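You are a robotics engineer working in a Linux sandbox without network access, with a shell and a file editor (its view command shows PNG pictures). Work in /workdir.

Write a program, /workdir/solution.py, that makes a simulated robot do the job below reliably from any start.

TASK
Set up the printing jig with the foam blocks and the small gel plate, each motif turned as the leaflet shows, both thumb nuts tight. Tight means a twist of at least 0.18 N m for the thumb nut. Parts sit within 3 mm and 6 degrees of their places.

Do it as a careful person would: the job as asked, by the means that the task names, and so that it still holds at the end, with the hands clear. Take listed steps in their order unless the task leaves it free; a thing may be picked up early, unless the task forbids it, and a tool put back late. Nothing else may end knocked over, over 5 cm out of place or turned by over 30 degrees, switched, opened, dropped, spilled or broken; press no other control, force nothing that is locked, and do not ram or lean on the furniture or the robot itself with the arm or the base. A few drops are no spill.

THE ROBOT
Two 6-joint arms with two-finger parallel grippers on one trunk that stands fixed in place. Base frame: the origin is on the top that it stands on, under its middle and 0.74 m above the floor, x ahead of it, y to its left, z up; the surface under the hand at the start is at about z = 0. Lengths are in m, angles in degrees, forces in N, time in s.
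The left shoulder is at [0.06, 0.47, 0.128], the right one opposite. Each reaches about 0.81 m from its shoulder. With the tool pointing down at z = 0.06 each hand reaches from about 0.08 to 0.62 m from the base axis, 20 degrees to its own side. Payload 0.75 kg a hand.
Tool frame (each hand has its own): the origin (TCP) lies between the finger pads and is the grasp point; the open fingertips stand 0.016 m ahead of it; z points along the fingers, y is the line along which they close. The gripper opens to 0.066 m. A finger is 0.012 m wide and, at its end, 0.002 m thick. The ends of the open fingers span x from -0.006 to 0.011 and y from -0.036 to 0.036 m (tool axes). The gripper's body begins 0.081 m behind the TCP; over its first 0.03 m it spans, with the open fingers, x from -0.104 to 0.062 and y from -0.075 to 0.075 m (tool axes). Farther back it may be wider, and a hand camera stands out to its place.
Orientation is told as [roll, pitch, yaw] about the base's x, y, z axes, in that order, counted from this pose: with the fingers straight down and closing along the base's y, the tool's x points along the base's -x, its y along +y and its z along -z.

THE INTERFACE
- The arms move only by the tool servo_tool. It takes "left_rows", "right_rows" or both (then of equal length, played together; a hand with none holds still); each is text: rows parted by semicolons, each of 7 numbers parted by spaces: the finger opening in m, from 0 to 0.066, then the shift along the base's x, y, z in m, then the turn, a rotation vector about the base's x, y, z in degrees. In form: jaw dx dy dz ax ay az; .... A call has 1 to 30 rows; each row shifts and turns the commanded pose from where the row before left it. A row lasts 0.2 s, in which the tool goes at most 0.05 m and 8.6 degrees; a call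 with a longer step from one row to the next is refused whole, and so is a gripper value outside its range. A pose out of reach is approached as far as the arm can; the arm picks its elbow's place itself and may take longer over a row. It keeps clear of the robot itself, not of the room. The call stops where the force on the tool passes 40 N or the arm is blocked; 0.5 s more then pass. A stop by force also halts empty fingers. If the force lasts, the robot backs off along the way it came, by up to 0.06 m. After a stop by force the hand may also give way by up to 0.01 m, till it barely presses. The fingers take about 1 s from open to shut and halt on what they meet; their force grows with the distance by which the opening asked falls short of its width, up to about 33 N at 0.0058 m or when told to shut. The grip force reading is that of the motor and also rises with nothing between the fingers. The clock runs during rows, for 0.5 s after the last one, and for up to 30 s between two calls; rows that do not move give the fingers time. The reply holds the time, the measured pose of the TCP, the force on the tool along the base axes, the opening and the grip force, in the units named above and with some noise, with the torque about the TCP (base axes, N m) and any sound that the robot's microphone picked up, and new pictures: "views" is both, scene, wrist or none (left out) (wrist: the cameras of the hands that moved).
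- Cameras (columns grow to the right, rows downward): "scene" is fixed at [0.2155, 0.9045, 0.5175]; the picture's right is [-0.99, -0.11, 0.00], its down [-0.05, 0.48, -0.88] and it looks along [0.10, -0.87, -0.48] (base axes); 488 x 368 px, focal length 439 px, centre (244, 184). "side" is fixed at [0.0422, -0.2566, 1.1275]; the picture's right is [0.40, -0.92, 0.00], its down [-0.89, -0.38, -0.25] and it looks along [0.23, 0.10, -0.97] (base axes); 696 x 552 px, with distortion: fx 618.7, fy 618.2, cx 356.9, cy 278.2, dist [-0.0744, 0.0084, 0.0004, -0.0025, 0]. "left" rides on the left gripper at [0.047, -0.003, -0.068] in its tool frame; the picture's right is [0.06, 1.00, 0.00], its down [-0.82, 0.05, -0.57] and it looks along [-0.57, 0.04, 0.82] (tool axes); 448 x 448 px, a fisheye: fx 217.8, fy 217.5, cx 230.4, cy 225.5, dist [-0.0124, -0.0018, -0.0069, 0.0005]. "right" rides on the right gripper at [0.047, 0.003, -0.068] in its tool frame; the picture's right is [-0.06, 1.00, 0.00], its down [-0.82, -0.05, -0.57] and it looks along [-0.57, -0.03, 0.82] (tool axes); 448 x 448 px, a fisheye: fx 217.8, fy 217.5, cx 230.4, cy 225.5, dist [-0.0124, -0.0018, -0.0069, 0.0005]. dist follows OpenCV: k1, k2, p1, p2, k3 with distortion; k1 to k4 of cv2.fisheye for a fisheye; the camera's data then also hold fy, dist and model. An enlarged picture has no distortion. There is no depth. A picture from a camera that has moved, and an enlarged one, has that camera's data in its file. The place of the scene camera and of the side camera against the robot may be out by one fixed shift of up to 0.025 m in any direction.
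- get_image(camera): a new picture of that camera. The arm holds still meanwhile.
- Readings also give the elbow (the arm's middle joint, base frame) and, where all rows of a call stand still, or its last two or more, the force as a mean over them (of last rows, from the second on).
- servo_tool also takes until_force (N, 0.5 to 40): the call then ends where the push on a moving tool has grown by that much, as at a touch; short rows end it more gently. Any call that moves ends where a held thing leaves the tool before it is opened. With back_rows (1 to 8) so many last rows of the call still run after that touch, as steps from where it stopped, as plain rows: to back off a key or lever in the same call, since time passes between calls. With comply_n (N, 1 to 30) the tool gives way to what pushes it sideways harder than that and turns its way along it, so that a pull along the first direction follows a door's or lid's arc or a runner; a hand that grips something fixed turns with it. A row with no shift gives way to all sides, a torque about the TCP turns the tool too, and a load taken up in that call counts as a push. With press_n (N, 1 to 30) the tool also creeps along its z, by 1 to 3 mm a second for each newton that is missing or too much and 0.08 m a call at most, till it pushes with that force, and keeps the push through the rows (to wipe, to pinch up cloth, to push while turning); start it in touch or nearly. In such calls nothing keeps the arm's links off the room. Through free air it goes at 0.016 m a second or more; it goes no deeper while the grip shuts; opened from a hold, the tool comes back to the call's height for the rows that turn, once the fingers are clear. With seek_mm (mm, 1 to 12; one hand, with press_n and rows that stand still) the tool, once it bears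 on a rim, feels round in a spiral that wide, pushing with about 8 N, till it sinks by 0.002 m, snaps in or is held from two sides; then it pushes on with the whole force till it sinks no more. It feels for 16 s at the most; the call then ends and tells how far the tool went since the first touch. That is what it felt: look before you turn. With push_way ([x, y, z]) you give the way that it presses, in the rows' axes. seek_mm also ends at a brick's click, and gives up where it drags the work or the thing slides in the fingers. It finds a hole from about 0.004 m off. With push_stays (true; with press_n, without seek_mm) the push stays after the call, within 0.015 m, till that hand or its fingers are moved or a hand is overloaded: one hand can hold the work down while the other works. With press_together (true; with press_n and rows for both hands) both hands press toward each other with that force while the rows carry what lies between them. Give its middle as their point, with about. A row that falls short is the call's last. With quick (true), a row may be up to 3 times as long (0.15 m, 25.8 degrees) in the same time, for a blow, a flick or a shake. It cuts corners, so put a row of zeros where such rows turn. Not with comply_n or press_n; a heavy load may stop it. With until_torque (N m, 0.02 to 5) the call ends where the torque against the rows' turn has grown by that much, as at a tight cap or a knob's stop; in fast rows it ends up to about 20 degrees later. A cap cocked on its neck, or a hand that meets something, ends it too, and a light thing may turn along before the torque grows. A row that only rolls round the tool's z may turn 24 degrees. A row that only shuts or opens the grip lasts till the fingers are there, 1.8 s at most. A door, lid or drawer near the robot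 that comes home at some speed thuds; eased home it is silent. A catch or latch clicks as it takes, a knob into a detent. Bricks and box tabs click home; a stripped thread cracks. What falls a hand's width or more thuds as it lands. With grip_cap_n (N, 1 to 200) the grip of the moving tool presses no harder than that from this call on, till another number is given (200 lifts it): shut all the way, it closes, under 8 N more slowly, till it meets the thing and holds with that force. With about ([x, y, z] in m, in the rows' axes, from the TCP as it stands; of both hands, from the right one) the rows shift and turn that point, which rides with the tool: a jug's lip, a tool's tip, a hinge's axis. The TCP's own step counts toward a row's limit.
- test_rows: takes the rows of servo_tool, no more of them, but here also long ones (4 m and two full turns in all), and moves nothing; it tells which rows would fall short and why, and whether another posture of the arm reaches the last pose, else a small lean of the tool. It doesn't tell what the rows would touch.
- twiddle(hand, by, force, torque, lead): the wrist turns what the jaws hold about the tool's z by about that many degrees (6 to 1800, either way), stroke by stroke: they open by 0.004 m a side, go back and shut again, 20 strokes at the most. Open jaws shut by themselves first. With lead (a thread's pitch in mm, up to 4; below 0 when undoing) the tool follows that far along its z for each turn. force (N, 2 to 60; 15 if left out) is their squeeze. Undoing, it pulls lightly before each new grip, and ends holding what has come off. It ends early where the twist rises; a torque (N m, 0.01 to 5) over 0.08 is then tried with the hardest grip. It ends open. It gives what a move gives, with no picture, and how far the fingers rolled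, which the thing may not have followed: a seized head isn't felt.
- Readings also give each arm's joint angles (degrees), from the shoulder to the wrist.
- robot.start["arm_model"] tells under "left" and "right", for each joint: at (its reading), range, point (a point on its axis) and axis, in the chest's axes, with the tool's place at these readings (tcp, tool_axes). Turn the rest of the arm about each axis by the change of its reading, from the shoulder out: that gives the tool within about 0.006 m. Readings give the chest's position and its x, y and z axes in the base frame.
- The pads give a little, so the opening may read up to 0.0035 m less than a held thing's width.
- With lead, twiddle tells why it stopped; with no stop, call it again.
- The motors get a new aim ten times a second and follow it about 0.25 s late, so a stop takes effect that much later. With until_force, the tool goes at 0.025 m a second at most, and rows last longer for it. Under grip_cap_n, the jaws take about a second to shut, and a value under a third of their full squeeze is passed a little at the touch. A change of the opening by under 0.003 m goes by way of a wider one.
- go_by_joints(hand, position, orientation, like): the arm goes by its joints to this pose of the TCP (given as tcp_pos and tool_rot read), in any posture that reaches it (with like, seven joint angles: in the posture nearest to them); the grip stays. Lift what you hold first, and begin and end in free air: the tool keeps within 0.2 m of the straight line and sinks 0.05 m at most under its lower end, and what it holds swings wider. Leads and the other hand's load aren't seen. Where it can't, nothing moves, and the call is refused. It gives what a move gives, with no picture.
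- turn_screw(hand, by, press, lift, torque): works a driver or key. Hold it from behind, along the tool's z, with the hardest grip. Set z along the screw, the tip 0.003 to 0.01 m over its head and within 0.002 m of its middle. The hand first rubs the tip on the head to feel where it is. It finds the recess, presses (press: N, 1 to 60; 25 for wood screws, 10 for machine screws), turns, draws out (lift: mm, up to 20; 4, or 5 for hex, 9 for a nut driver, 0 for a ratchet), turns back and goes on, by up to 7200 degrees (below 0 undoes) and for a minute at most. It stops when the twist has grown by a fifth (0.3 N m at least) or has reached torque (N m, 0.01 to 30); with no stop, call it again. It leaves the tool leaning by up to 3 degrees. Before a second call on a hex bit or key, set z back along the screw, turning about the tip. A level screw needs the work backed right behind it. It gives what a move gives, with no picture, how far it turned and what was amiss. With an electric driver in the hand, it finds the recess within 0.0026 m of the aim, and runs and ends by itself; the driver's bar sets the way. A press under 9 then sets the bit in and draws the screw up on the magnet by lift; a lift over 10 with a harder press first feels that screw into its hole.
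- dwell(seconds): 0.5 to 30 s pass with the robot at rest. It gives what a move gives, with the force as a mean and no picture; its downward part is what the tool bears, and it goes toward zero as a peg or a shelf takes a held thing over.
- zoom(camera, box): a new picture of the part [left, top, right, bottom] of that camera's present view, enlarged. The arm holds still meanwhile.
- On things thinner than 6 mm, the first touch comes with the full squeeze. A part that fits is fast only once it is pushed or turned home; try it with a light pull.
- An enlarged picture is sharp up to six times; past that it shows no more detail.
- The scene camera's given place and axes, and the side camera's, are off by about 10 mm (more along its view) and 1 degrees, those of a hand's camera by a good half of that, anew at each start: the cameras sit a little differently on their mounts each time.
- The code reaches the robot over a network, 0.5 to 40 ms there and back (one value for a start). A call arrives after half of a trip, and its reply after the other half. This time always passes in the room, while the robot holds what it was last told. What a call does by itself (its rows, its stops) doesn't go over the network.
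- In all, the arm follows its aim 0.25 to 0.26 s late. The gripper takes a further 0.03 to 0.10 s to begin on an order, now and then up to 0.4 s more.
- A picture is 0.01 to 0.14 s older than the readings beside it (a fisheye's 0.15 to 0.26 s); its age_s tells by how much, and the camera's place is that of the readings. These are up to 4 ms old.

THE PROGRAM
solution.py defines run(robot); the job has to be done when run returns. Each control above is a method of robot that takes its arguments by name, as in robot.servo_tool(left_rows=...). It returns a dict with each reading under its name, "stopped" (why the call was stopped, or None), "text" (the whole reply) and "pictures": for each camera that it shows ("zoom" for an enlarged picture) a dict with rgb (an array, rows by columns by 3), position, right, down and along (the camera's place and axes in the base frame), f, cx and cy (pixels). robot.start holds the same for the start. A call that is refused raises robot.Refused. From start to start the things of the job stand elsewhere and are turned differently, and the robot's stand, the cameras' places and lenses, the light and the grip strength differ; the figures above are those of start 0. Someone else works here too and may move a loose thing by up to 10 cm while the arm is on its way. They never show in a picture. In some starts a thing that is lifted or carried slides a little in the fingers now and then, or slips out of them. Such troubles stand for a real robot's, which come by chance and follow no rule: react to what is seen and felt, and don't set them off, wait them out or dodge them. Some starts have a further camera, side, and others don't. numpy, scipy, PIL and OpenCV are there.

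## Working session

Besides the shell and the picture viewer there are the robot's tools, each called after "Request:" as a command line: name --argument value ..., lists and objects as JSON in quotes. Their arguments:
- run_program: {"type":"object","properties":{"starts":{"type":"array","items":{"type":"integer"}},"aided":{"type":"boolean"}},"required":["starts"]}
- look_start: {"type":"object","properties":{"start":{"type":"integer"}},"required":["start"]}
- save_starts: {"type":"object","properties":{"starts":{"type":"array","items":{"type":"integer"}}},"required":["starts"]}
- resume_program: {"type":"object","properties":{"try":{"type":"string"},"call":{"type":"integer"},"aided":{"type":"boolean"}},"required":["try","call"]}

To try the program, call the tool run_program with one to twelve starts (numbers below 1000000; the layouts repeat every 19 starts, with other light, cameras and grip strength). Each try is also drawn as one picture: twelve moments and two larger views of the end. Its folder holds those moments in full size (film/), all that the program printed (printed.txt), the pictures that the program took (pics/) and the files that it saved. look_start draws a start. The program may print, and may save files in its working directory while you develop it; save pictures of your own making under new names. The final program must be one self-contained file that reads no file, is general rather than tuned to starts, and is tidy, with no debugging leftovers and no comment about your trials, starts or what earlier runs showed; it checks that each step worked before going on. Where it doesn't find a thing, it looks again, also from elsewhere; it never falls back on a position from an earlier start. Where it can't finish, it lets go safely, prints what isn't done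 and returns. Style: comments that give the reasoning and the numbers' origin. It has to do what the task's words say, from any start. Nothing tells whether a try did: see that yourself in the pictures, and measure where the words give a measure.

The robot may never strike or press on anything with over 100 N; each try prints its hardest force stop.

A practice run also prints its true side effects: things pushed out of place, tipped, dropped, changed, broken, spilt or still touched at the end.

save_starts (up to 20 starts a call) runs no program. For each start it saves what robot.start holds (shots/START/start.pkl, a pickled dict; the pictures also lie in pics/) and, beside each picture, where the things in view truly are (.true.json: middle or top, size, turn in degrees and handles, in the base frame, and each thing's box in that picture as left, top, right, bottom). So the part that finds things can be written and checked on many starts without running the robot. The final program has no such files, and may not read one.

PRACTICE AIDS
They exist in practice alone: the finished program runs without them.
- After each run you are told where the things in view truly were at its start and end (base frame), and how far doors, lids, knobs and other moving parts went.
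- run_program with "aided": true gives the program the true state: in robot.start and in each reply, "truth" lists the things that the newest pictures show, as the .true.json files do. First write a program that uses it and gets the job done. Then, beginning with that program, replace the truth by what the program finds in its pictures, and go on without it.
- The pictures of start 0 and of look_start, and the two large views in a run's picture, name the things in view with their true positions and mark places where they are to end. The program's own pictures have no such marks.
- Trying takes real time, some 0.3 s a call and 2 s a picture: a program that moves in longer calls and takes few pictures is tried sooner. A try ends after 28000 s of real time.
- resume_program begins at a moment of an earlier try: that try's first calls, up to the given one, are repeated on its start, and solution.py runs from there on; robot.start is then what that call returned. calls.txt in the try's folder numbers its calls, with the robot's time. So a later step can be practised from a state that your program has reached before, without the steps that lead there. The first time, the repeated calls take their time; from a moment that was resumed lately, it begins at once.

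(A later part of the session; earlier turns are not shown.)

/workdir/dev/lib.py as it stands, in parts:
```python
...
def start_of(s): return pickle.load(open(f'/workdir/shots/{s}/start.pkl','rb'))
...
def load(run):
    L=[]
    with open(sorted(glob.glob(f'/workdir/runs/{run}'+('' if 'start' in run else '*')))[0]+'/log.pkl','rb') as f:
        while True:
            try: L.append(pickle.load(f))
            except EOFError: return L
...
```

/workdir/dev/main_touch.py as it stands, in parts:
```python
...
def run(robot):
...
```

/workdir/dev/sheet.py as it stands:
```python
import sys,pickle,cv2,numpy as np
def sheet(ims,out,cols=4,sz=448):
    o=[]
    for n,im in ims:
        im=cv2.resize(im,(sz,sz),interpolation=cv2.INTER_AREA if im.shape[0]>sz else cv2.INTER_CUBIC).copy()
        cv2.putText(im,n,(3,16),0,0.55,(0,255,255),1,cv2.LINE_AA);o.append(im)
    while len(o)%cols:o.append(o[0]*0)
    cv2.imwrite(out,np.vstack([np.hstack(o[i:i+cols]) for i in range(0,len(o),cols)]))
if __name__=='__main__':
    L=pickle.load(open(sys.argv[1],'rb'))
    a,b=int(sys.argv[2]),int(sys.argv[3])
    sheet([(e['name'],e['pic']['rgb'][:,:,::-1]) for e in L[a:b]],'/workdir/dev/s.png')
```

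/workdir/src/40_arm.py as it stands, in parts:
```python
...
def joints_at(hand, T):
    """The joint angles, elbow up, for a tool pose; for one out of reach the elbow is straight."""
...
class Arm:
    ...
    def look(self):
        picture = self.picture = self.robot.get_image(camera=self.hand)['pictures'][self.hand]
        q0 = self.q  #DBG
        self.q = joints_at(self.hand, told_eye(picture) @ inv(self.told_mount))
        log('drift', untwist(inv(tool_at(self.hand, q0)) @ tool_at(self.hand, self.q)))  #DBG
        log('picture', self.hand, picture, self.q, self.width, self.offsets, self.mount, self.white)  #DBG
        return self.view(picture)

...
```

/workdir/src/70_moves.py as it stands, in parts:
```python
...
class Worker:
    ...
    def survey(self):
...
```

View /workdir/dev/s.png

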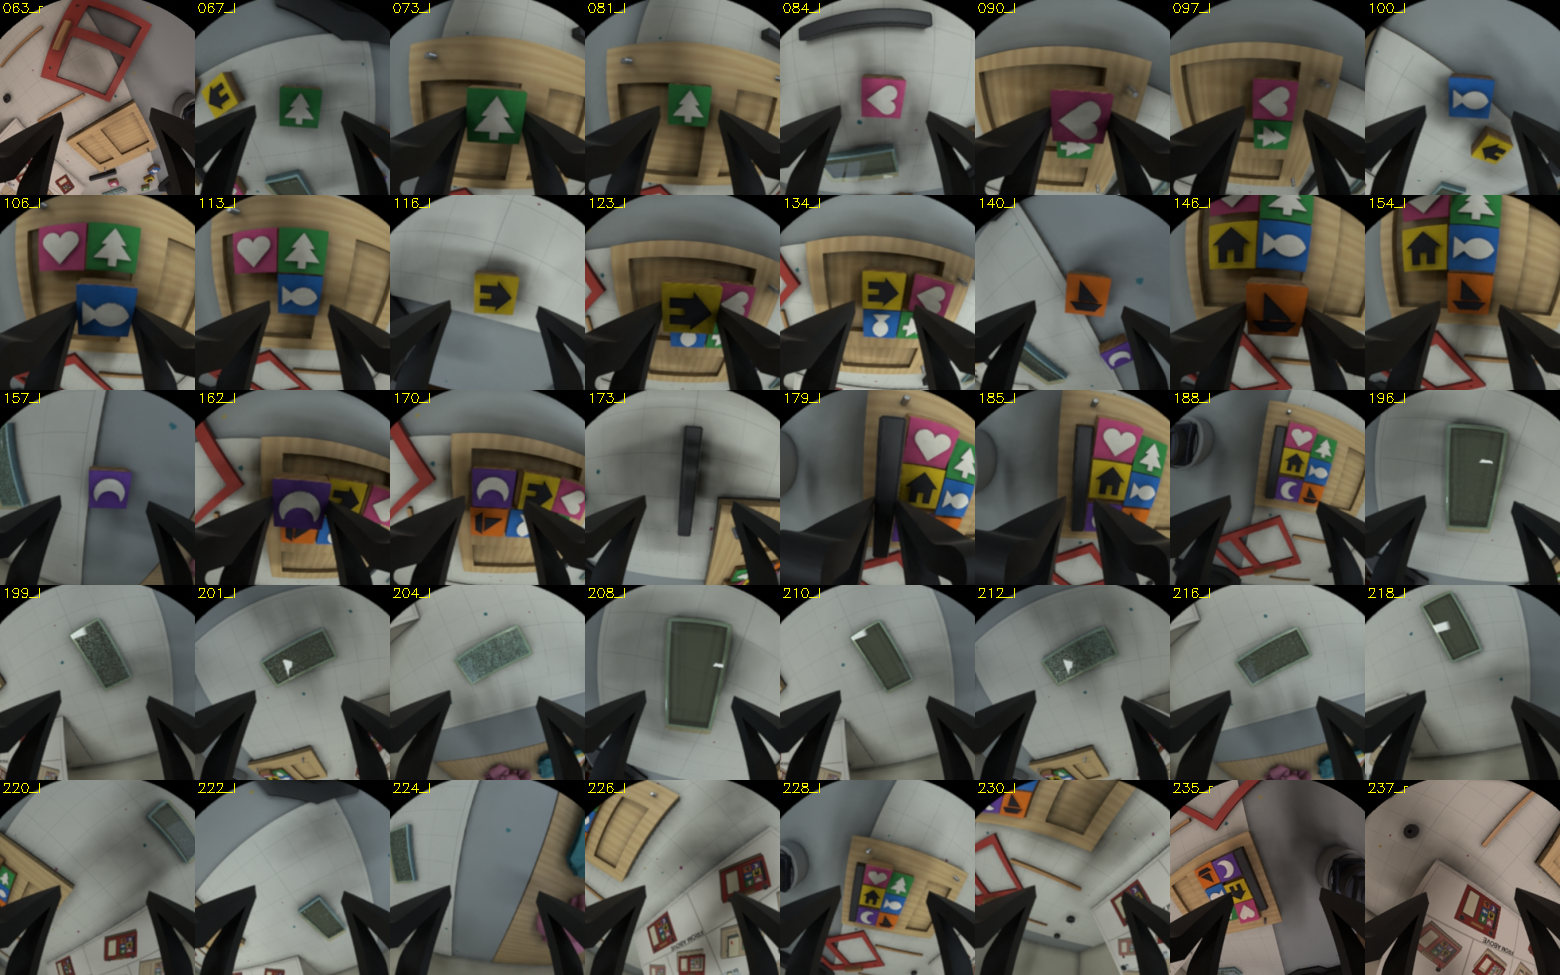

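```bash
cd /workdir/runs/047_start126 && python3 - <<'EOF'
import cv2, numpy as np, glob, os
ims=[]
for n,(x,y) in ((113,(110,0)),(134,(200,80)),(170,(220,80)),(179,(180,0)),(185,(170,0)),(188,(150,0)),(228,(120,80)),(360,(60,40))):
    f=glob.glob('pics/%03d_*.png'%n)[0]
    i=cv2.resize(cv2.imread(f)[y:y+190,x:x+190],(380,380),interpolation=cv2.INTER_CUBIC); i=(255*(i/255.)**0.75).astype(np.uint8); cv2.putText(i,str(n),(2,14),0,0.5,(0,255,255)); ims.append(i)
cv2.imwrite('/workdir/dev/s.png',np.vstack([np.hstack(ims[i:i+4]) for i in range(0,8,4)]))
EOF
```

```text
(no output)
```

View /workdir/dev/s.png

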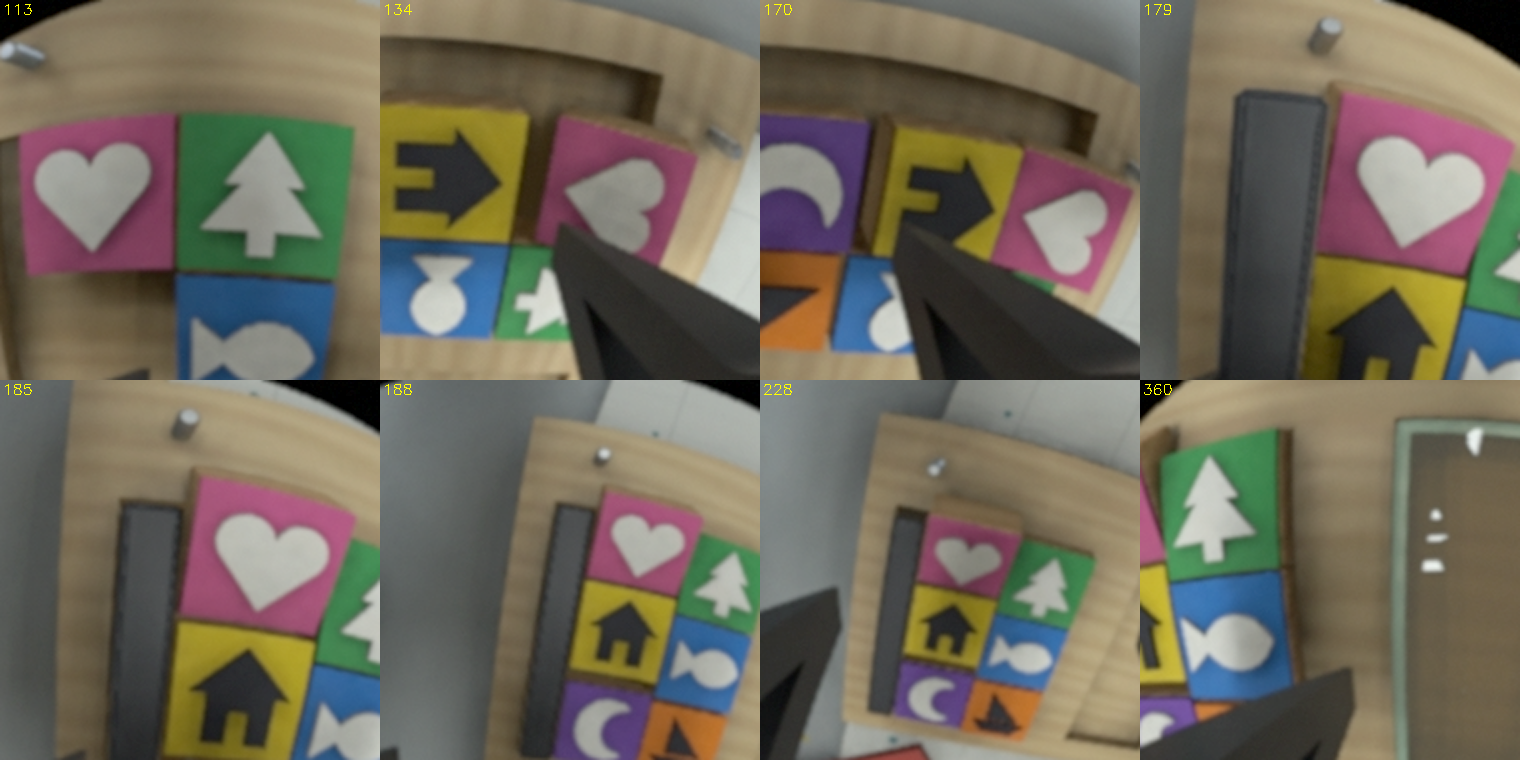

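```bash
cd /workdir && cat > dev/replay.py <<'EOF'
"""Rebuilds a Job from a run's saved pictures."""
exec(open('/workdir/dev/lib.py').read())
import json
def say(*a):
    if VERBOSE[0]: print('   ',*[f'{x:.2f}' if isinstance(x,float) else x for x in a])
VERBOSE=[False]
def pic(f):
    d=json.load(open(f[:-4]+'.json')); d['rgb']=cv2.imread(f)[:,:,::-1].copy(); return d
def pics(run): return {int(os.path.basename(f).split('_')[0]):f for f in glob.glob(f'/workdir/runs/{run}/pics/*.png') if not os.path.basename(f).startswith('000')}
class Replay:
    def __init__(s,run):
        n=int(run.split('start')[1]); s.start=start_of(n); s.files=[f for _,f in sorted(pics(run).items())]
    def get_image(s,camera):
        f=s.files.pop(0); assert camera in f,(camera,f); s.last=f; return {'pictures':{camera:pic(f)}}
def _follow(self,poses,jaw=None,free=True,rest=1):
    self.q=joints_at(self.hand,poses[-1])-self.offsets
Arm.follow=_follow
def job_of(run):
    job=Job(Replay(run)); job.survey(); job.run=run; return job
def see(job,n,width=0.0658):
    f=pics(job.run)[n]; arm=job.arms['right' in f]; job.robot.files=[f]; arm.width=width; v=arm.look(); v.arm=arm; return v
EOF
ls shots | tr '\n' ' '
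```

```text
0 1 10 11 12 13 14 15 16 17 18 2 3 4 5 6 7 8 9 
```

Request:
save_starts --starts '[116,117,118,119,120,121,122,123,124,125,126,127]'

```text
shots/116: start.pkl, pics/000_scene.true.json, pics/000_right.true.json, pics/000_left.true.json, pics/000_side.true.json
shots/117: start.pkl, pics/000_scene.true.json, pics/000_right.true.json, pics/000_left.true.json, pics/000_side.true.json
shots/118: start.pkl, pics/000_scene.true.json, pics/000_right.true.json, pics/000_left.true.json, pics/000_side.true.json
shots/119: start.pkl, pics/000_scene.true.json, pics/000_right.true.json, pics/000_left.true.json, pics/000_side.true.json
shots/120: start.pkl, pics/000_scene.true.json, pics/000_right.true.json, pics/000_left.true.json, pics/000_side.true.json
shots/121: start.pkl, pics/000_scene.true.json, pics/000_right.true.json, pics/000_left.true.json, pics/000_side.true.json
shots/122: start.pkl, pics/000_scene.true.json, pics/000_right.true.json, pics/000_left.true.json, pics/000_side.true.json
shots/123: start.pkl, pics/000_scene.true.json, pics/000_right.true.json, pics/000_left.true.json, pics/000_side.true.json
shots/124: start.pkl, pics/000_scene.true.json, pics/000_right.true.json, pics/000_left.true.json, pics/000_side.true.json
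shots/125: start.pkl, pics/000_scene.true.json, pics/000_right.true.json, pics/000_left.true.json, pics/000_side.true.json
shots/126: start.pkl, pics/000_scene.true.json, pics/000_right.true.json, pics/000_left.true.json, pics/000_side.true.json
shots/127: start.pkl, pics/000_scene.true.json, pics/000_right.true.json, pics/000_left.true.json, pics/000_side.true.json
```

```bash
cd /workdir && ls && wc -l src/* && cat src/90_main.py
```

```text
build.py
dev
log.sh
pics
res.sh
runs
shots
solution.py
src
src_old_025
src_old_028
src_old_029
src_old_031
src_old_033
src_old_034
src_old_041
src_old_042
src_old_043
src_old_046
start0
   103 src/10_geom.py
    13 src/15_setback.py
   189 src/20_shapes.py
   235 src/30_vision.py
   228 src/40_arm.py
   172 src/50_parts.py
    34 src/55_calib.py
   122 src/60_scene.py
   261 src/65_plan.py
   299 src/70_moves.py
   408 src/75_fitting.py
    19 src/90_main.py
  2083 total


def run(robot):
    job = Job(robot)
    job = Job(Counted(robot))  #DBG
    try:
        job.survey()
        for name in SEATS:
            dump(job)  #DBG
            job.fit_part(job.scene.parts[name])
    except Exception as trouble:  # whatever it was, the hands must still let go and get clear
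        say(traceback.format_exc())  #DBG
        missing = [name for name in SEATS if job.scene.parts[name] not in job.scene.fitted]
        print(f'Not done: {", ".join(missing)}. Stopped at the {missing[0]}: {trouble}.')
    try:
        job.finish()
    except (Setback, robot.Refused) as trouble:
        print(f'The hands could not be parked: {trouble}.')
    say('END')  #DBG
```

```bash
cd /workdir && cat src/75_fitting.py
```

```text
# ---------------------------------------------------------------- fitting the parts into the jig

# Each part's place in the jig (mm), in the leaflet's order: blocks row by row from the studs, bar, gel, frame, nuts.
SEATS = {'tree': (-18.4, 29.2, 10.5), 'heart': (-58.5, 29.2, 10.5), 'fish': (-18.4, -10.9, 10.5),
         'house': (-58.5, -10.9, 10.5), 'boat': (-18.4, -51, 10.5), 'moon': (-58.5, -51, 10.5),
         'bar': (-86.4, -11, 10.5), 'gel': (58.5, -11, 3.5), 'frame': (0, 0, 8),
         'nut': (80, 72, 24), 'other nut': (-80, 72, 24)}

# The ways in, as (x, y, z in mm from the seat, lean about x and y in degrees). The pockets leave 0.7 mm of play,
# less than the arm's tremor; so each part comes in with room to spare and is pushed against its neighbours or the
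# walls. The arm is soft: a command 3 mm beyond them presses with about 1 N.
WALL_WAY = ((-3, -3, 24), (-3, -3, 6), (-3, 3, 6), (4, 2, 6), (2, 2, -2))
ROW_WAY = ((-3, -3, 24), (-3, -3, 13.5), (-3, 3, 13.5), (-3, 3, 5), (4, 1, 5), (2, 0, -2))
NOOK_WAY = ((-3, -3, 24), (-3, -3, 13.5), (-3, 3, 13.5), (4, 2.5, 13.5), (2, 2, -2))
WAYS_IN = {'tree': WALL_WAY, 'heart': WALL_WAY, 'fish': WALL_WAY, 'house': NOOK_WAY, 'boat': ROW_WAY, 'moon': NOOK_WAY,
           'bar': ((-4, 0, 24), (-4, 0, 13.5), (4, 0, 13.5), (2, 0, -2)),
           # The gel plate dips one corner into its pocket, then that whole long edge. It goes on in a zigzag, as it
           # would jam like a drawer if it kept rubbing on one end wall.
           'gel': ((-4, -4, 22, -2.5, 6), (-4, -4, 11.5, -2.5, 6), (-4, 4, 11.5, -2.5, 6), (-4, 3, 8, 0, 6),
                   (6, -2.5, 8.5, 0, 6), (6, 3, 8.5, 0, 6), (5, 0, 2.5, 0, 3.5), (2, 0, -2))}

# Points of each part's top (mm) at which a finger presses it home and feels how high it lies.
TOUCH_POINTS = {'bar': ((0, -45, 0), (0, 45, 0)), 'gel': ((0, -45, 8.5), (0, 45, 8.5)),
                'frame': ((-57, 72, 0), (57, 72, 0), (16, -55, 0)), **{name: ((0, 0, 2),) for name in BLOCKS}}

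START_OF_THREAD = 6 * MM  # how far over its seat a nut rests on the stud's tip
# Right over its stud, a held nut hides it. These steps back and aside (mm) show it, if the arm reaches them.
STUD_VIEWS = ((16, 0), (24, 0), (32, 0), (20, 0), (8, 20), (8, -20), (0, 22), (0, -22), (-6, 24), (-6, -24))
# The nut's hole takes the stud from about 1 mm off. Each try aims elsewhere (mm, tool axes), most of all along the
# camera's view, as a picture tells distances least well.
STUD_AIMS = ((-0.7, 0), (-1.4, 0), (0, 0), (-1.4, 1), (-1.4, -1), (-2.4, 0), (0, 1), (0, -1), (1, 0), (-0.7, 0))
# Twists on a nut (N m). Seated, it takes 0.0065 more for each degree. TIGHT is the 0.18 asked for, with a margin
# for the reading's noise of 0.04; the fingers begin to slip at about 0.3.
DRAGGING, TIGHT = 0.07, 0.26


def nudge_range(part):
    """From how far a part is pushed to its seat, and not gripped anew. The gel plate slides in from the whole
    ridge between the pockets (28 mm), where the blocks leave the fingers no room to grip it."""
    return (32 if part.name == 'gel' else 16) * MM


def waypoint(x, y, z, about_x=0, about_y=0):
    return pose(rx(about_x * DEG) @ ry(about_y * DEG), np.array([x, y, z]) * MM)


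class Job(Worker):
    def seat(self, part):
        return self.scene.jig.T @ shift(*np.array(SEATS[part.name]) * MM)

    def misplacement(self, part, T):
        """The twist from the part's seat to its pose T."""
        return untwist(inv(self.seat(part)) @ part.turned_like(T, self.seat(part)))

    def find_jig(self, arm, view):
        """Take the jig's pose from this picture, or else from higher up. Tells whether hand and jig are as they were."""
        scene, jig, before = self.scene, self.scene.jig, self.scene.jig.T
        scene.put(jig, flat(*before[:2, 3], JIG_Z, yaw_of(before)))
        if scene.locate(view, jig, spread(0.7, 1, 2.5, 1.5)):
            return np.linalg.norm((jig.T - before)[:2, 3]) < 8 * MM
        for _ in range(2):
            self.lift(arm, 60 * MM)
            if scene.locate(arm.look(), jig):
                return False
        self.free_hand()
        self.seek(jig, jig.T[:2, 3])
        raise Setback('the jig was not where it had been')

    def poke(self, *points):
        """Lead the end of the shut fingers down to the first point and on through the others, and up again.

        The points are in the jig's frame and may lie within what is touched. Returns where the end got to."""
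        jig, options = self.scene.jig.T, []
        for arm in self.arms:
            for turn in range(0, 360, 90):
                for pitch in (0, -12, 12, -25, 25):
                    R = jig[:3, :3] @ rz(turn * DEG) @ DOWN @ ry(pitch * DEG)
                    poses = [pose(R, p - R @ TIP) for p in apply(jig, points)]
                    poses = [arm.over(poses[0], 34 * MM)] + poses
                    if all(map(arm.reaches, poses)) and self.scene.arm_room(arm, poses[0], 0) > 0:
                        turning = np.linalg.norm(rotvec(R.T @ arm.tool[:3, :3]))
                        options.append((abs(pitch) + 40 * (arm not in self.busy) + 5 * turning, arm, poses))
        if not options:
            raise Setback('no hand reaches into the jig')
        _, arm, poses = min(options, key=lambda o: o[0])
        self.use(arm)
        self.travel(arm, poses[0], 0)
        for T in poses[1:]:
            arm.go(T, pace=5 * MM, free=False)
        end = apply(inv(jig) @ arm.tool, TIP) - 5 * MM * abs(arm.tool[2, 0]) * UP  # pitched, a corner touches first
        say('  poke', np.array(points[-1]) / MM, '->', end / MM)  #DBG
        self.lift(arm, 20 * MM)
        return end

    def press_home(self, part):
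        """Press on a part's top. Returns by how much it stays too high."""
        points = (np.array(TOUCH_POINTS[part.name]) + SEATS[part.name]) * MM
        return max(self.poke(p - 6 * MM * UP)[2] - p[2] for p in points)

    def nudge(self, part, side):
        """Push a part to its seat from one side, given as an axis of the jig."""
        half = np.abs(side) @ part.shape.high
        edge = apply(inv(self.scene.jig.T) @ part.turned_like(part.T, self.seat(part)), half * side - 5 * MM * UP)
        end = np.array(SEATS[part.name]) * MM + half * side
        self.poke(edge + 10 * MM * side, np.r_[end[:2], edge[2]])

    def wiggle(self, T, radius):
        """Rub the held part round its pose T in a circle, rocking it about the vertical, so that it finds its way in."""
        circle = [flat(radius * np.cos(a), radius * np.sin(a), 0, 0.4 * DEG * radius / MM * np.sin(2 * a))
                  for a in np.arange(0, 361, 30) * DEG]
        self.held.arm.follow([T @ step @ self.held.G for step in circle + [np.eye(4)]], free=False)

    def held_height(self):
        return self.misplacement(self.held.part, self.held.carried())[5]

    def take_aim(self, step):
        """Bring the held part to this step from its seat, and see there how it sits and where the jig stands."""
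        grasp, arm, part = self.held, self.held.arm, self.held.part
        for _ in range(3):
            self.travel(arm, self.seat(part) @ step @ grasp.G)
            view = arm.look()
            self.check_hold(view)
            self.find_jig(arm, view)
            off = untwist(inv(self.seat(part) @ step) @ grasp.carried())
            if np.linalg.norm(off[3:]) < 6 * MM and np.linalg.norm(off[:3]) < 3 * DEG:
                return
        self.travel(arm, self.seat(part) @ step @ grasp.G)

    def lead_in(self, turn):
        """Lead the held part along its way in. Returns how far over its seat the fingers let it get."""
        grasp, arm, part = self.held, self.held.arm, self.held.part
        way = [waypoint(*point) @ turn for point in WAYS_IN[part.name]]
        self.take_aim(way[0])
        seat = self.seat(part)
        drop = grasp.drop(seat @ turn, 9.5 * MM)
        if drop == np.inf:
            raise Setback(f'the {part.name} sits too deep in the fingers')
        for T in way[1:]:
            arm.go(seat @ raised(T, max(0, drop - 5 * MM - T[2, 3]) if drop else 0) @ grasp.G, pace=4 * MM, free=False)
            e = untwist(inv(seat) @ grasp.carried() @ inv(turn))  #DBG
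            say('  at', T[:3, 3] / MM, '->', e[3:] / MM, e[:3] / DEG, 'drop', drop / MM)  #DBG
        return drop

    def insert(self, turn):
        """Put the held part into its seat, as deep as the fingers let it, and let it go."""
        for _ in range(4):
            deep_enough = self.lead_in(turn) + 3 * MM
            for radius in (1.5 * MM, 2.5 * MM, 3.5 * MM):
                if self.held_height() > deep_enough:
                    say('  wiggle', self.held_height() / MM)  #DBG
                    self.wiggle(raised(self.seat(self.held.part) @ turn, self.held_height() - 6 * MM), radius)
            if self.held_height() < deep_enough:
                break
        self.let_go(self.held.arm, self.held.width + 4 * MM)

    def hang_frame(self):
        """Lead the held frame down over both studs, and let it go.

        Its holes leave 0.5 mm of play, and both at once are hard to hit. So the hole under the camera is dipped by
        3 mm and set on its stud; then the frame is swung about that stud till the other hole drops on too."""
        grasp, arm, part = self.held, self.held.arm, self.held.part
        side = np.sign(grasp.G[0, 0])
        hole = shift(side * STUDS[1][0] * MM, STUDS[1][1] * MM, -PLATE)

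        def tool(seat, height, swing=0.0, dip=1.2):
            about_hole = hole @ pose(rz(swing * DEG) @ ry(side * dip * DEG)) @ inv(hole)
            return seat @ shift(z=height * MM) @ about_hole @ grasp.G

        for x, y, swing in ((0, 0, 0.6), (0, 0, 1.2), (1, 0, 1.2), (-1, 0, 1.2), (0, 1, 1.2), (0, -1, 1.2), (0, 0, 1.8)):
            # Right over it, the frame would hide too much of the jig.
            asides = [waypoint(*xy, 26) for xy in ((-35, -40), (0, -40), (-35, 0), (0, -20), (0, 0))]
            self.take_aim(next((step for step, T in ((step, self.seat(part) @ step @ grasp.G) for step in asides)
                                if arm.reaches(T) and self.room_at(arm, T) > 10 * MM), asides[-1]))
            seat = self.seat(part) @ shift(x * MM, y * MM)
            arm.go(tool(seat, 25), pace=12 * MM)
            arm.go(tool(seat, 19.5), pace=3 * MM)
            aim = arm.settle(tool(seat, 19.5), 0.7 * MM, (inv(grasp.G) @ hole)[:3, 3])
            seat = aim @ inv(tool(seat, 19.5)) @ seat
            at = lambda: untwist(inv(self.seat(part) @ hole) @ grasp.carried() @ hole)[[3, 4, 5, 0, 1, 2]] / ([MM] * 3 + [DEG] * 3)  #DBG
            w0 = at()  #DBG
            arm.go(tool(seat, 10.5), pace=2.5 * MM, free=False)  # a harder push would tilt it in the fingers
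            w1 = at()  #DBG
            arm.follow([tool(seat, 10.5, swing * np.sin(a)) for a in np.linspace(0, 2 * np.pi, 25)], free=False)
            w2 = at()  #DBG
            arm.go(tool(seat, 5, dip=0), pace=2.5 * MM, free=False)
            say('HANG', x, y, w0, w1, w2, at(), self.held_height() / MM)  #DBG
            if self.held_height() < 9 * MM:
                arm.go(tool(seat, -6, dip=0), pace=4 * MM, free=False)
                say('  hung', at())  #DBG
                if self.held_height() < 6 * MM:  # else a window has caught on a block
                    return self.let_go(arm, grasp.width + 8 * MM)
            arm.go(tool(seat, 26, dip=0), pace=4 * MM, free=False)
        raise Setback('the frame does not find its studs')

    def bed(self, part):
        """Check that a part sits in its place, and help it in if it nearly does. Tells whether it sits."""
        for attempt in range(4):
            arm = self.busy[0]
            if attempt:
                self.lift(arm, 20 * MM, OPEN)
            view = arm.look()
            found = self.scene.locate(view, part)
            if part.name != 'frame':  # which hides the jig
                self.find_jig(arm, view)
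            if not found:
                self.seek(part, part.T[:2, 3])
            below = min(0, self.misplacement(part, part.T)[5])
            if found:  # it can't lie below its seat: the picture has then misjudged how far away it is
                ray = part.T[:3, 3] - view.eye[:3, 3]
                part.T = shift(*(-below * ray / min(ray[2], -0.6 * np.linalg.norm(ray)))) @ part.T
            off = self.misplacement(part, part.T)
            say('PLACED', part.name, off[3:] / MM, off[:3] / DEG)  #DBG
            aside, high, tilt = np.abs(off[3:5]).max(), off[5], np.linalg.norm(off[:2])
            # The sunken bar's height is hard to see; a block that tilts much is wedged, and pushing makes that worse.
            if (aside > nudge_range(part) or high > (22 if part.name == 'bar' else 16) * MM or abs(off[2]) > 15 * DEG
                    or tilt > (10 if part.name in BLOCKS else 35) * DEG):
                return False
            # Blocks and the frame show their poses well; with one stud in its hole, the frame would tilt by 2.5 degrees.
            level = tilt < (4 if part.name in BLOCKS else 1.4) * DEG and abs(off[2]) < 4 * DEG
            if part.name not in ('bar', 'gel') and level and aside < 2.5 * MM and high < 3 * MM:
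                return True
            # The others fill their places, so for them the height tells all.
            if aside < (2.5 if part.name in BLOCKS else 6) * MM and abs(off[2]) < 4 * DEG:
                high = self.press_home(part)
                if high < 2.2 * MM:
                    return high > -3.5 * MM  # else the finger met nothing
            if part.name == 'frame':  # it hangs on the studs, or lies beside them
                return False
            # Push from the side that stands out or rides up.
            lean = off[3:5] + 20 * MM * np.array([-off[1], off[0]])
            self.nudge(part, np.eye(3)[np.abs(lean).argmax()] * np.sign(lean[np.abs(lean).argmax()]))
        return False

    def sight_stud(self, turn):
        """The held nut's seat, from one picture of nut and stud: the jig's pose gives it to a millimetre only."""
        grasp, arm, part = self.held, self.held.arm, self.held.part

        def vantage(back, aside):
            T = arm.over(raised(self.seat(part) @ turn, 14 * MM) @ grasp.G, 6 * MM)
            return shift(*(np.array([-back, aside]) * MM @ unit(T[:3, :2].T * (1, 1, 0)))) @ T

        steps = [step for step in STUD_VIEWS
                 if arm.reaches(vantage(*step)) and self.room_at(arm, vantage(*step)) > 4 * MM]
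        for step in steps[:4] or [(0, 0)]:
            self.travel(arm, vantage(*step))
            view = arm.look()
            self.check_hold(view)
            if apply(grasp.G, TIP)[2] > -3.5 * MM:
                raise Setback(f'the {part.name} has slid to the ends of the fingers')
            if not self.find_jig(arm, view):
                continue
            found = fit_around(view, STUD, self.seat(part), spread(0.1, 0.1, 1.5, 0.3), 3, [(NUT, part.T)])
            say('stud', found.seen, found.share, self.misplacement(part, found.T)[3:] / MM)  #DBG
            log('stud', self.seat(part), (found.T, found.seen, found.share))  #DBG
            if found.seen > 15 and found.share > 0.55:
                return found.T
        return self.seat(part)

    def comes_loose(self, rise=5 * MM):
        """Whether a light pull lifts the held nut by more than rise. If not, the thread has it, and it is let go.

        Of the pull of 7 mm, a loose nut follows 4 or more; a fast one, which lifts the jig's corner, mostly under 2."""
        arm, before = self.held.arm, self.held.arm.tool
        arm.go(raised(before, 7 * MM), pace=3 * MM, free=False)
        say('pull', (arm.tool - before)[2, 3] / MM, 'w', arm.width / MM)  #DBG
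        if arm.tool[2, 3] - before[2, 3] > rise or arm.width < self.held.width - 6 * MM:
            return True
        arm.go(before, pace=3 * MM, free=False)
        self.let_go(arm, self.held.width + 12 * MM)
        return False

    def set_on_stud(self):
        """Set the held nut on its stud, start the thread, and let it go."""
        grasp, arm, part = self.held, self.held.arm, self.held.part
        turns = grasp.stroke(self.seat(part))
        if len(turns) < 12:
            raise Setback(f'the hand has no room to turn the {part.name}')
        for attempt, (x, y) in enumerate(STUD_AIMS):
            seat = self.sight_stud(turns[3])
            seat0 = seat  #DBG
            seat = shift(*((seat @ turns[3] @ grasp.G)[:3, :2] @ (x * MM, y * MM))) @ seat
            over = raised(seat @ turns[3], START_OF_THREAD + 4.5 * MM) @ grasp.G
            arm.go(arm.over(over, 5 * MM), over, pace=6 * MM)
            over = arm.settle(over, 0.8 * MM, TIP)
            w0 = ((grasp.carried() - seat0)[:3, 3] @ arm.tool[:3, :3] * (1, 1, -1)) / MM  #DBG
            arm.go(raised(over, -7.5 * MM), pace=3 * MM, free=False)
            w1 = ((grasp.carried() - seat0)[:3, 3] @ arm.tool[:3, :3] * (1, 1, -1)) / MM  #DBG
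            self.turn_nut(grasp, seat, turns[3:], START_OF_THREAD)
            w2 = ((grasp.carried() - seat0)[:3, 3] @ arm.tool[:3, :3] * (1, 1, -1)) / MM  #DBG
            say('ON STUD', x, y, w0, w1, w2)  #DBG
            # A nut that is let go too soon falls off, so the test is strict at first. In case the thread
            # has it after all, the nut is turned back, a little beyond where it began, before it is lifted.
            if not self.comes_loose((2.7 + 0.2 * attempt) * MM):
                return
            arm.follow([raised(seat @ T, START_OF_THREAD + 4 * MM) @ grasp.G for T in turns[::2][::-1]], free=False)
        raise Setback(f'the {part.name} does not find its stud')

    def turn_nut(self, grasp, seat, turns, height):
        """One stroke with the fingers on the nut, which is that far over its seat. Tells whether it got tight."""
        arm = grasp.arm
        # The command keeps 3 mm under the nut, which sinks 1 mm a turn: that light push starts the thread.
        poses = [raised(seat @ T, height - 3 * MM - i * MM / 90) @ grasp.G for i, T in enumerate(turns)]
        i, twists = 0, [0, 0]
        while i < len(poses) - 1:
            # The twist is read every 24 degrees, and every 4 once the nut drags.
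            before, i = i, min(i + (1 if twists[-1] > DRAGGING else 6), len(poses) - 1)
            arm.follow(poses[i:before:-2][::-1], free=False, rest=0)
            arm.roll_torques.append(arm.roll_torque)
            twists.append(arm.roll_torque - np.median(arm.roll_torques))  # most readings are of friction alone
            (twists[-1] > DRAGGING or i % 42 == 0) and say('  turn', 4 * i, 'M %.3f net %.3f' % (arm.roll_torque, twists[-1]), 'q5', arm.q[5] / DEG, self.misplacement(grasp.part, grasp.carried())[3:] / MM, arm.width / MM)  #DBG
            # The second test is for a weak grip, which slips round the nut before it gives the full twist.
            if np.mean(twists[-2:]) > TIGHT or np.median(([0] * 9 + twists)[-9:]) > 0.8 * TIGHT:
                return True
        return False

    def nut_height(self, grasp, turn, height):
        """How far a nut, last that far over its seat, stands over it now; None if it is not on its stud."""
        arm, part, scene = grasp.arm, grasp.part, self.scene
        self.use(arm)
        self.travel(arm, arm.over(raised(self.seat(part) @ turn, height) @ grasp.G, HOVER), OPEN)
        view = arm.look()
        if not self.find_jig(arm, view):
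            raise Setback('the jig had to be found anew')
        # On its stud it can only rise or sink, so a poorer fit will do than anywhere else.
        found = part.refine(view, raised(self.seat(part), height), spread(1, 1, 1, 2), scene.others(part))
        log('locate', part.name, part.T, (found.T, found.seen, found.share))  #DBG
        part.T = found.T
        if found.share < 0.55 or found.seen < 25 or np.linalg.norm(self.misplacement(part, part.T)[3:5]) > 3 * MM:
            self.seek(part, part.T[:2, 3])
        off = self.misplacement(part, part.T)
        say('NUT', found.seen, found.share, off[3:] / MM, off[:2] / DEG, 'expected', height / MM)  #DBG
        return off[5] if np.linalg.norm(off[3:5]) < 6 * MM else None

    def screw(self, part):
        """Turn a nut on its stud till it is tight. Tells whether it is; if not, it is to be put on anew."""
        strokes = {g: g.stroke(raised(self.seat(part), 4 * MM))
                   for g in all_grasps(self.scene, self.arms, part, turns=(0,))}
        grasp = max(strokes, key=lambda g: len(strokes[g]) - 0.15 * g.cost - g.blame() + 5 * (g.arm in self.busy))
        self.chosen, turns = grasp, strokes[grasp]
        say('screw', grasp.label, 4 * len(turns))  #DBG
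        arm, opening = grasp.arm, grasp.width + 12 * MM
        height, tight, turned = np.clip(self.misplacement(part, part.T)[5], 0, START_OF_THREAD), False, 0
        while turns and turned < 12:  # the thread has 6 turns
            height = self.nut_height(grasp, turns[-1 if tight else 0], height)
            if height is None or (turned > 4 and height > START_OF_THREAD - 1.5 * MM):
                return False  # it fell off, or the thread does not take
            if tight:
                if height < 2.5 * MM:
                    return True
                break
            part.T = raised(self.seat(part) @ turns[0], height)
            self.use(arm)
            self.travel(arm, arm.over(part.T @ grasp.G, HOVER), OPEN)
            turned += len(turns) / 90
            with suppress(Setback):  # the next stroke makes up for one that fails
                self.close_on(grasp, opening)
                tight = self.turn_nut(grasp, self.seat(part), turns, height)
                height = max(0, height - len(turns) / 90 * MM)
            self.let_go(arm, opening)
        raise Setback(f'the {part.name} does not come down on the frame')

    def bring(self, part):
        """Pick a part up and take it to its place, or to where it can be gripped for that. Tells which."""
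        way = [waypoint(x, y, 0, *lean) for x, y, _, *lean in WAYS_IN.get(part.name, ())]
        target, final = self.pick(part, self.seat(part), way)
        if part.name in NUTS and np.linalg.norm((part.T - self.seat(part))[:2, 3]) < 15 * MM and not self.comes_loose():
            return True
        if not final:
            self.set_down(target)
            if part.name not in NUTS and tilt_of(self.source) > 45 * DEG:  # see how it has settled
                self.seek(part, target[:2, 3])
        elif part.name in NUTS:
            self.set_on_stud()
        elif part.name == 'frame':
            self.hang_frame()
        else:
            self.insert(inv(self.seat(part)) @ target)
        return final

    def fit_part(self, part):
        scene, reason, astray, patience = self.scene, 'it does not go in', True, 16
        while True:
            if patience <= 0:
                raise Setback(reason)
            self.chosen, patience = None, patience - 1
            try:
                self.free_hand()
                if astray or part.T is None or np.abs(self.misplacement(part, part.T)[3:]).max() > nudge_range(part):
                    astray = False  # if it slips on the way, it may well fall into its place
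                    if not self.bring(part):
                        astray = True
                        continue
                if self.screw(part) if part.name in NUTS else self.bed(part):
                    break
                astray = True
            except Setback as trouble:
                reason, patience = trouble, patience - 5 * isinstance(trouble, Lost)
                say('SETBACK', trouble)  #DBG
                if isinstance(trouble, Cramped):
                    with suppress(Setback):
                        self.rake(part)
            part.failed += [self.chosen] if self.chosen else []
        scene.fitted.append(part)
        part.T = flat(*part.T[:2, 3], self.seat(part)[2, 3], yaw_of(part.T))
        if part.name in ('bar', 'gel', 'frame'):
            scene.lock()
```

```bash
cd /workdir && cat src/60_scene.py
```

```text
# ---------------------------------------------------------------- the scene

TIP = np.array([3.5, 0, 16]) * MM  # the middle of the fingers' ends, in the tool frame


def finger_points():
    """Points over the lower part of a finger. It is 2 mm thick at its end and flares outward by 24 degrees."""
    return np.array([(x, y, 16 - up) for up in (0, 4, 8, 14, 22, 32, 45)
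                     for x in np.linspace(-2 - 0.37 * up, 9.5 + 0.2 * up, 4) for y in (0.1 * up, 2.2 + 0.44 * up)]) * MM


FINGER_POINTS = finger_points()
# The fingers' carriages, the camera, the gripper's body and the wrist, each with 6 mm to spare.
HAND_POINTS = np.vstack([grid(np.array(box) * MM + (-6 * MM, 6 * MM), 30 * MM) for box in (
    ((-26, 25), (-60, 60), (-75, -41)), ((30, 72), (-22, 22), (-90, -60)),
    ((-104, 62), (-75, 75), (-111, -81)), ((-40, 40), (-40, 40), (-240, -130)))])


def foot(P):
    """The place under the middle of a body's points."""
    return np.r_[P[:, :2].mean(0), P[:, 2].min()]


def around(T, reach):
    return T[0, 3] - reach, T[0, 3] + reach, T[1, 3] - reach, T[1, 3] + reach


class Scene:
    """What is known of where things are."""

    def __init__(self):
        self.parts = make_parts()
        self.jig = self.parts['jig']
        self.fitted = []  # the parts that sit in the jig
        self.set_board((0.42, 0.0))

    def set_board(self, middle):
        self.board, self.fixed = np.array(middle), fixtures(middle)

    def others(self, *but):
        return self.fixed + [(p.shape, p.T) for p in self.parts.values() if p.T is not None and p not in but]

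    def ground(self, P):
        return BOARD_Z * (np.abs(P[..., :2] - self.board) < (0.27, 0.46)).all(-1)

    def grounds(self, part, near):
        """The heights at which a part may lie about there: on the board, or on the jig and what sits in it."""
        if part is self.jig or np.linalg.norm(near - self.jig.T[:2, 3]) > 0.2:
            return (BOARD_Z,)
        return BOARD_Z, JIG_Z - 6 * MM, JIG_Z + 10 * MM

    def room_beside(self, P, *but):
        """How far, up to 25 mm, the points stay from everything on the table."""
        least = 25 * MM
        for shape, T in self.others(*but):
            local = apply(inv(T), P)
            near = ((local > shape.low - 25 * MM) & (local < shape.high + 25 * MM)).all(1)
            if near.any():
                least = min(least, shape.distance(local[near]).min())
        return least

    def room(self, P, *but):
        return min((P[:, 2] - self.ground(P)).min(), self.room_beside(P, *but))

    def floating(self, part, T):
        """How far a part at T would hang over what is below it, or sink into that."""
        return abs(self.room(foot(apply(T, part.hull))[None], part))

    def arm_room(self, arm, T, opening, *but):
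        """The room that an arm has at a tool pose. Besides the hand, the upper arm's end may come
        close to the right wall, and the forearm's back to the robot's pole."""
        q = joints_at(arm.hand, T)
        upper_end = SHOULDER[arm.hand] + rz(q[0]) @ ry(q[1]) @ (0, 0, UPPER_ARM[2])
        forearm = np.linspace(chain(arm.hand, q)[0], apply(T, (0, 0, -HAND)), 7)
        hand = apply(T, np.vstack(both_fingers(FINGER_POINTS, opening) + [HAND_POINTS]))
        return self.room(np.vstack([hand, upper_end - (0, 0.055, 0), forearm - (0.035, 0, 0)]), *but)

    def put(self, part, T):
        """Note a part's pose; what sits in the jig goes along with it."""
        if part is self.jig and part.T is not None:
            for other in self.fitted:
                other.T = other.T if other.T is None else T @ inv(part.T) @ other.T
        part.T = T

    def lock(self):
        """From now on the fitted parts count as parts of the jig, and so help to find it."""
        jig = self.jig
        for part in self.fitted:
            if part.T is not None:
                jig.shape, part.T = jig.shape.joined(part.shape, np.array(SEATS[part.name]) * MM), None
            if part.name == 'frame':  # it covers the jig, which is from then on recognised by it
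                jig.colour, jig.marks, jig.period, jig.outline = part.colour, part.marks, part.period, part.outline
                jig.postures, jig.good = [shift(z=-PLATE)], part.good

    def locate(self, view, part, doubt=spread(4, 3, 3, 3)):
        """Find a part where it was, or as far off as somebody may have moved it. Tells whether it is found."""
        others = self.others(part)
        found = part.refine(view, part.T, doubt, others)
        # A nut in shadow on the grey table shows poorly, but bare ground bears out less than 0.4 of its edges.
        believed = found.share > (0.48 if part.name in NUTS else part.good) and found.seen > min(0.4 * part.whole, 45)
        fits = [found] if believed and not part.mistaken(view, found.T, others) else []
        if not fits or found.share < part.good + 0.08 or part.name in (*NUTS, 'bar'):  # these may have tumbled
            say('  doubt', part.name, found.seen, found.share)  #DBG
            fits += part.search(view, around(part.T, 0.13), others, self.grounds(part, part.T[:2, 3]))
        found = max(fits, key=lambda f: f.merit * (1 - 15 * self.floating(part, f.T)), default=None)
        log('locate', part.name, part.T, found and (found.T, found.seen, found.share))  #DBG
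        if found:
            self.put(part, found.T)
        return found is not None

    def review(self, view, part):
        """See what lies close to a part now; it may have been moved there from up to 0.1 m away."""
        for other in self.parts.values():
            near = part.size + other.size + 0.02
            if other not in [part, self.jig] + self.fitted and (
                    other.T is None or np.linalg.norm((other.T - part.T)[:2, 3]) < near + 0.11):
                for found in other.search(view, around(part.T, near), self.others(other), count=1):
                    if found.share > other.good + 0.1:
                        say('review found', other.name, found.T[:3, 3] / MM, found.share, other.T is not None and other.T[:3, 3] / MM)  #DBG
                        other.T = found.T
```

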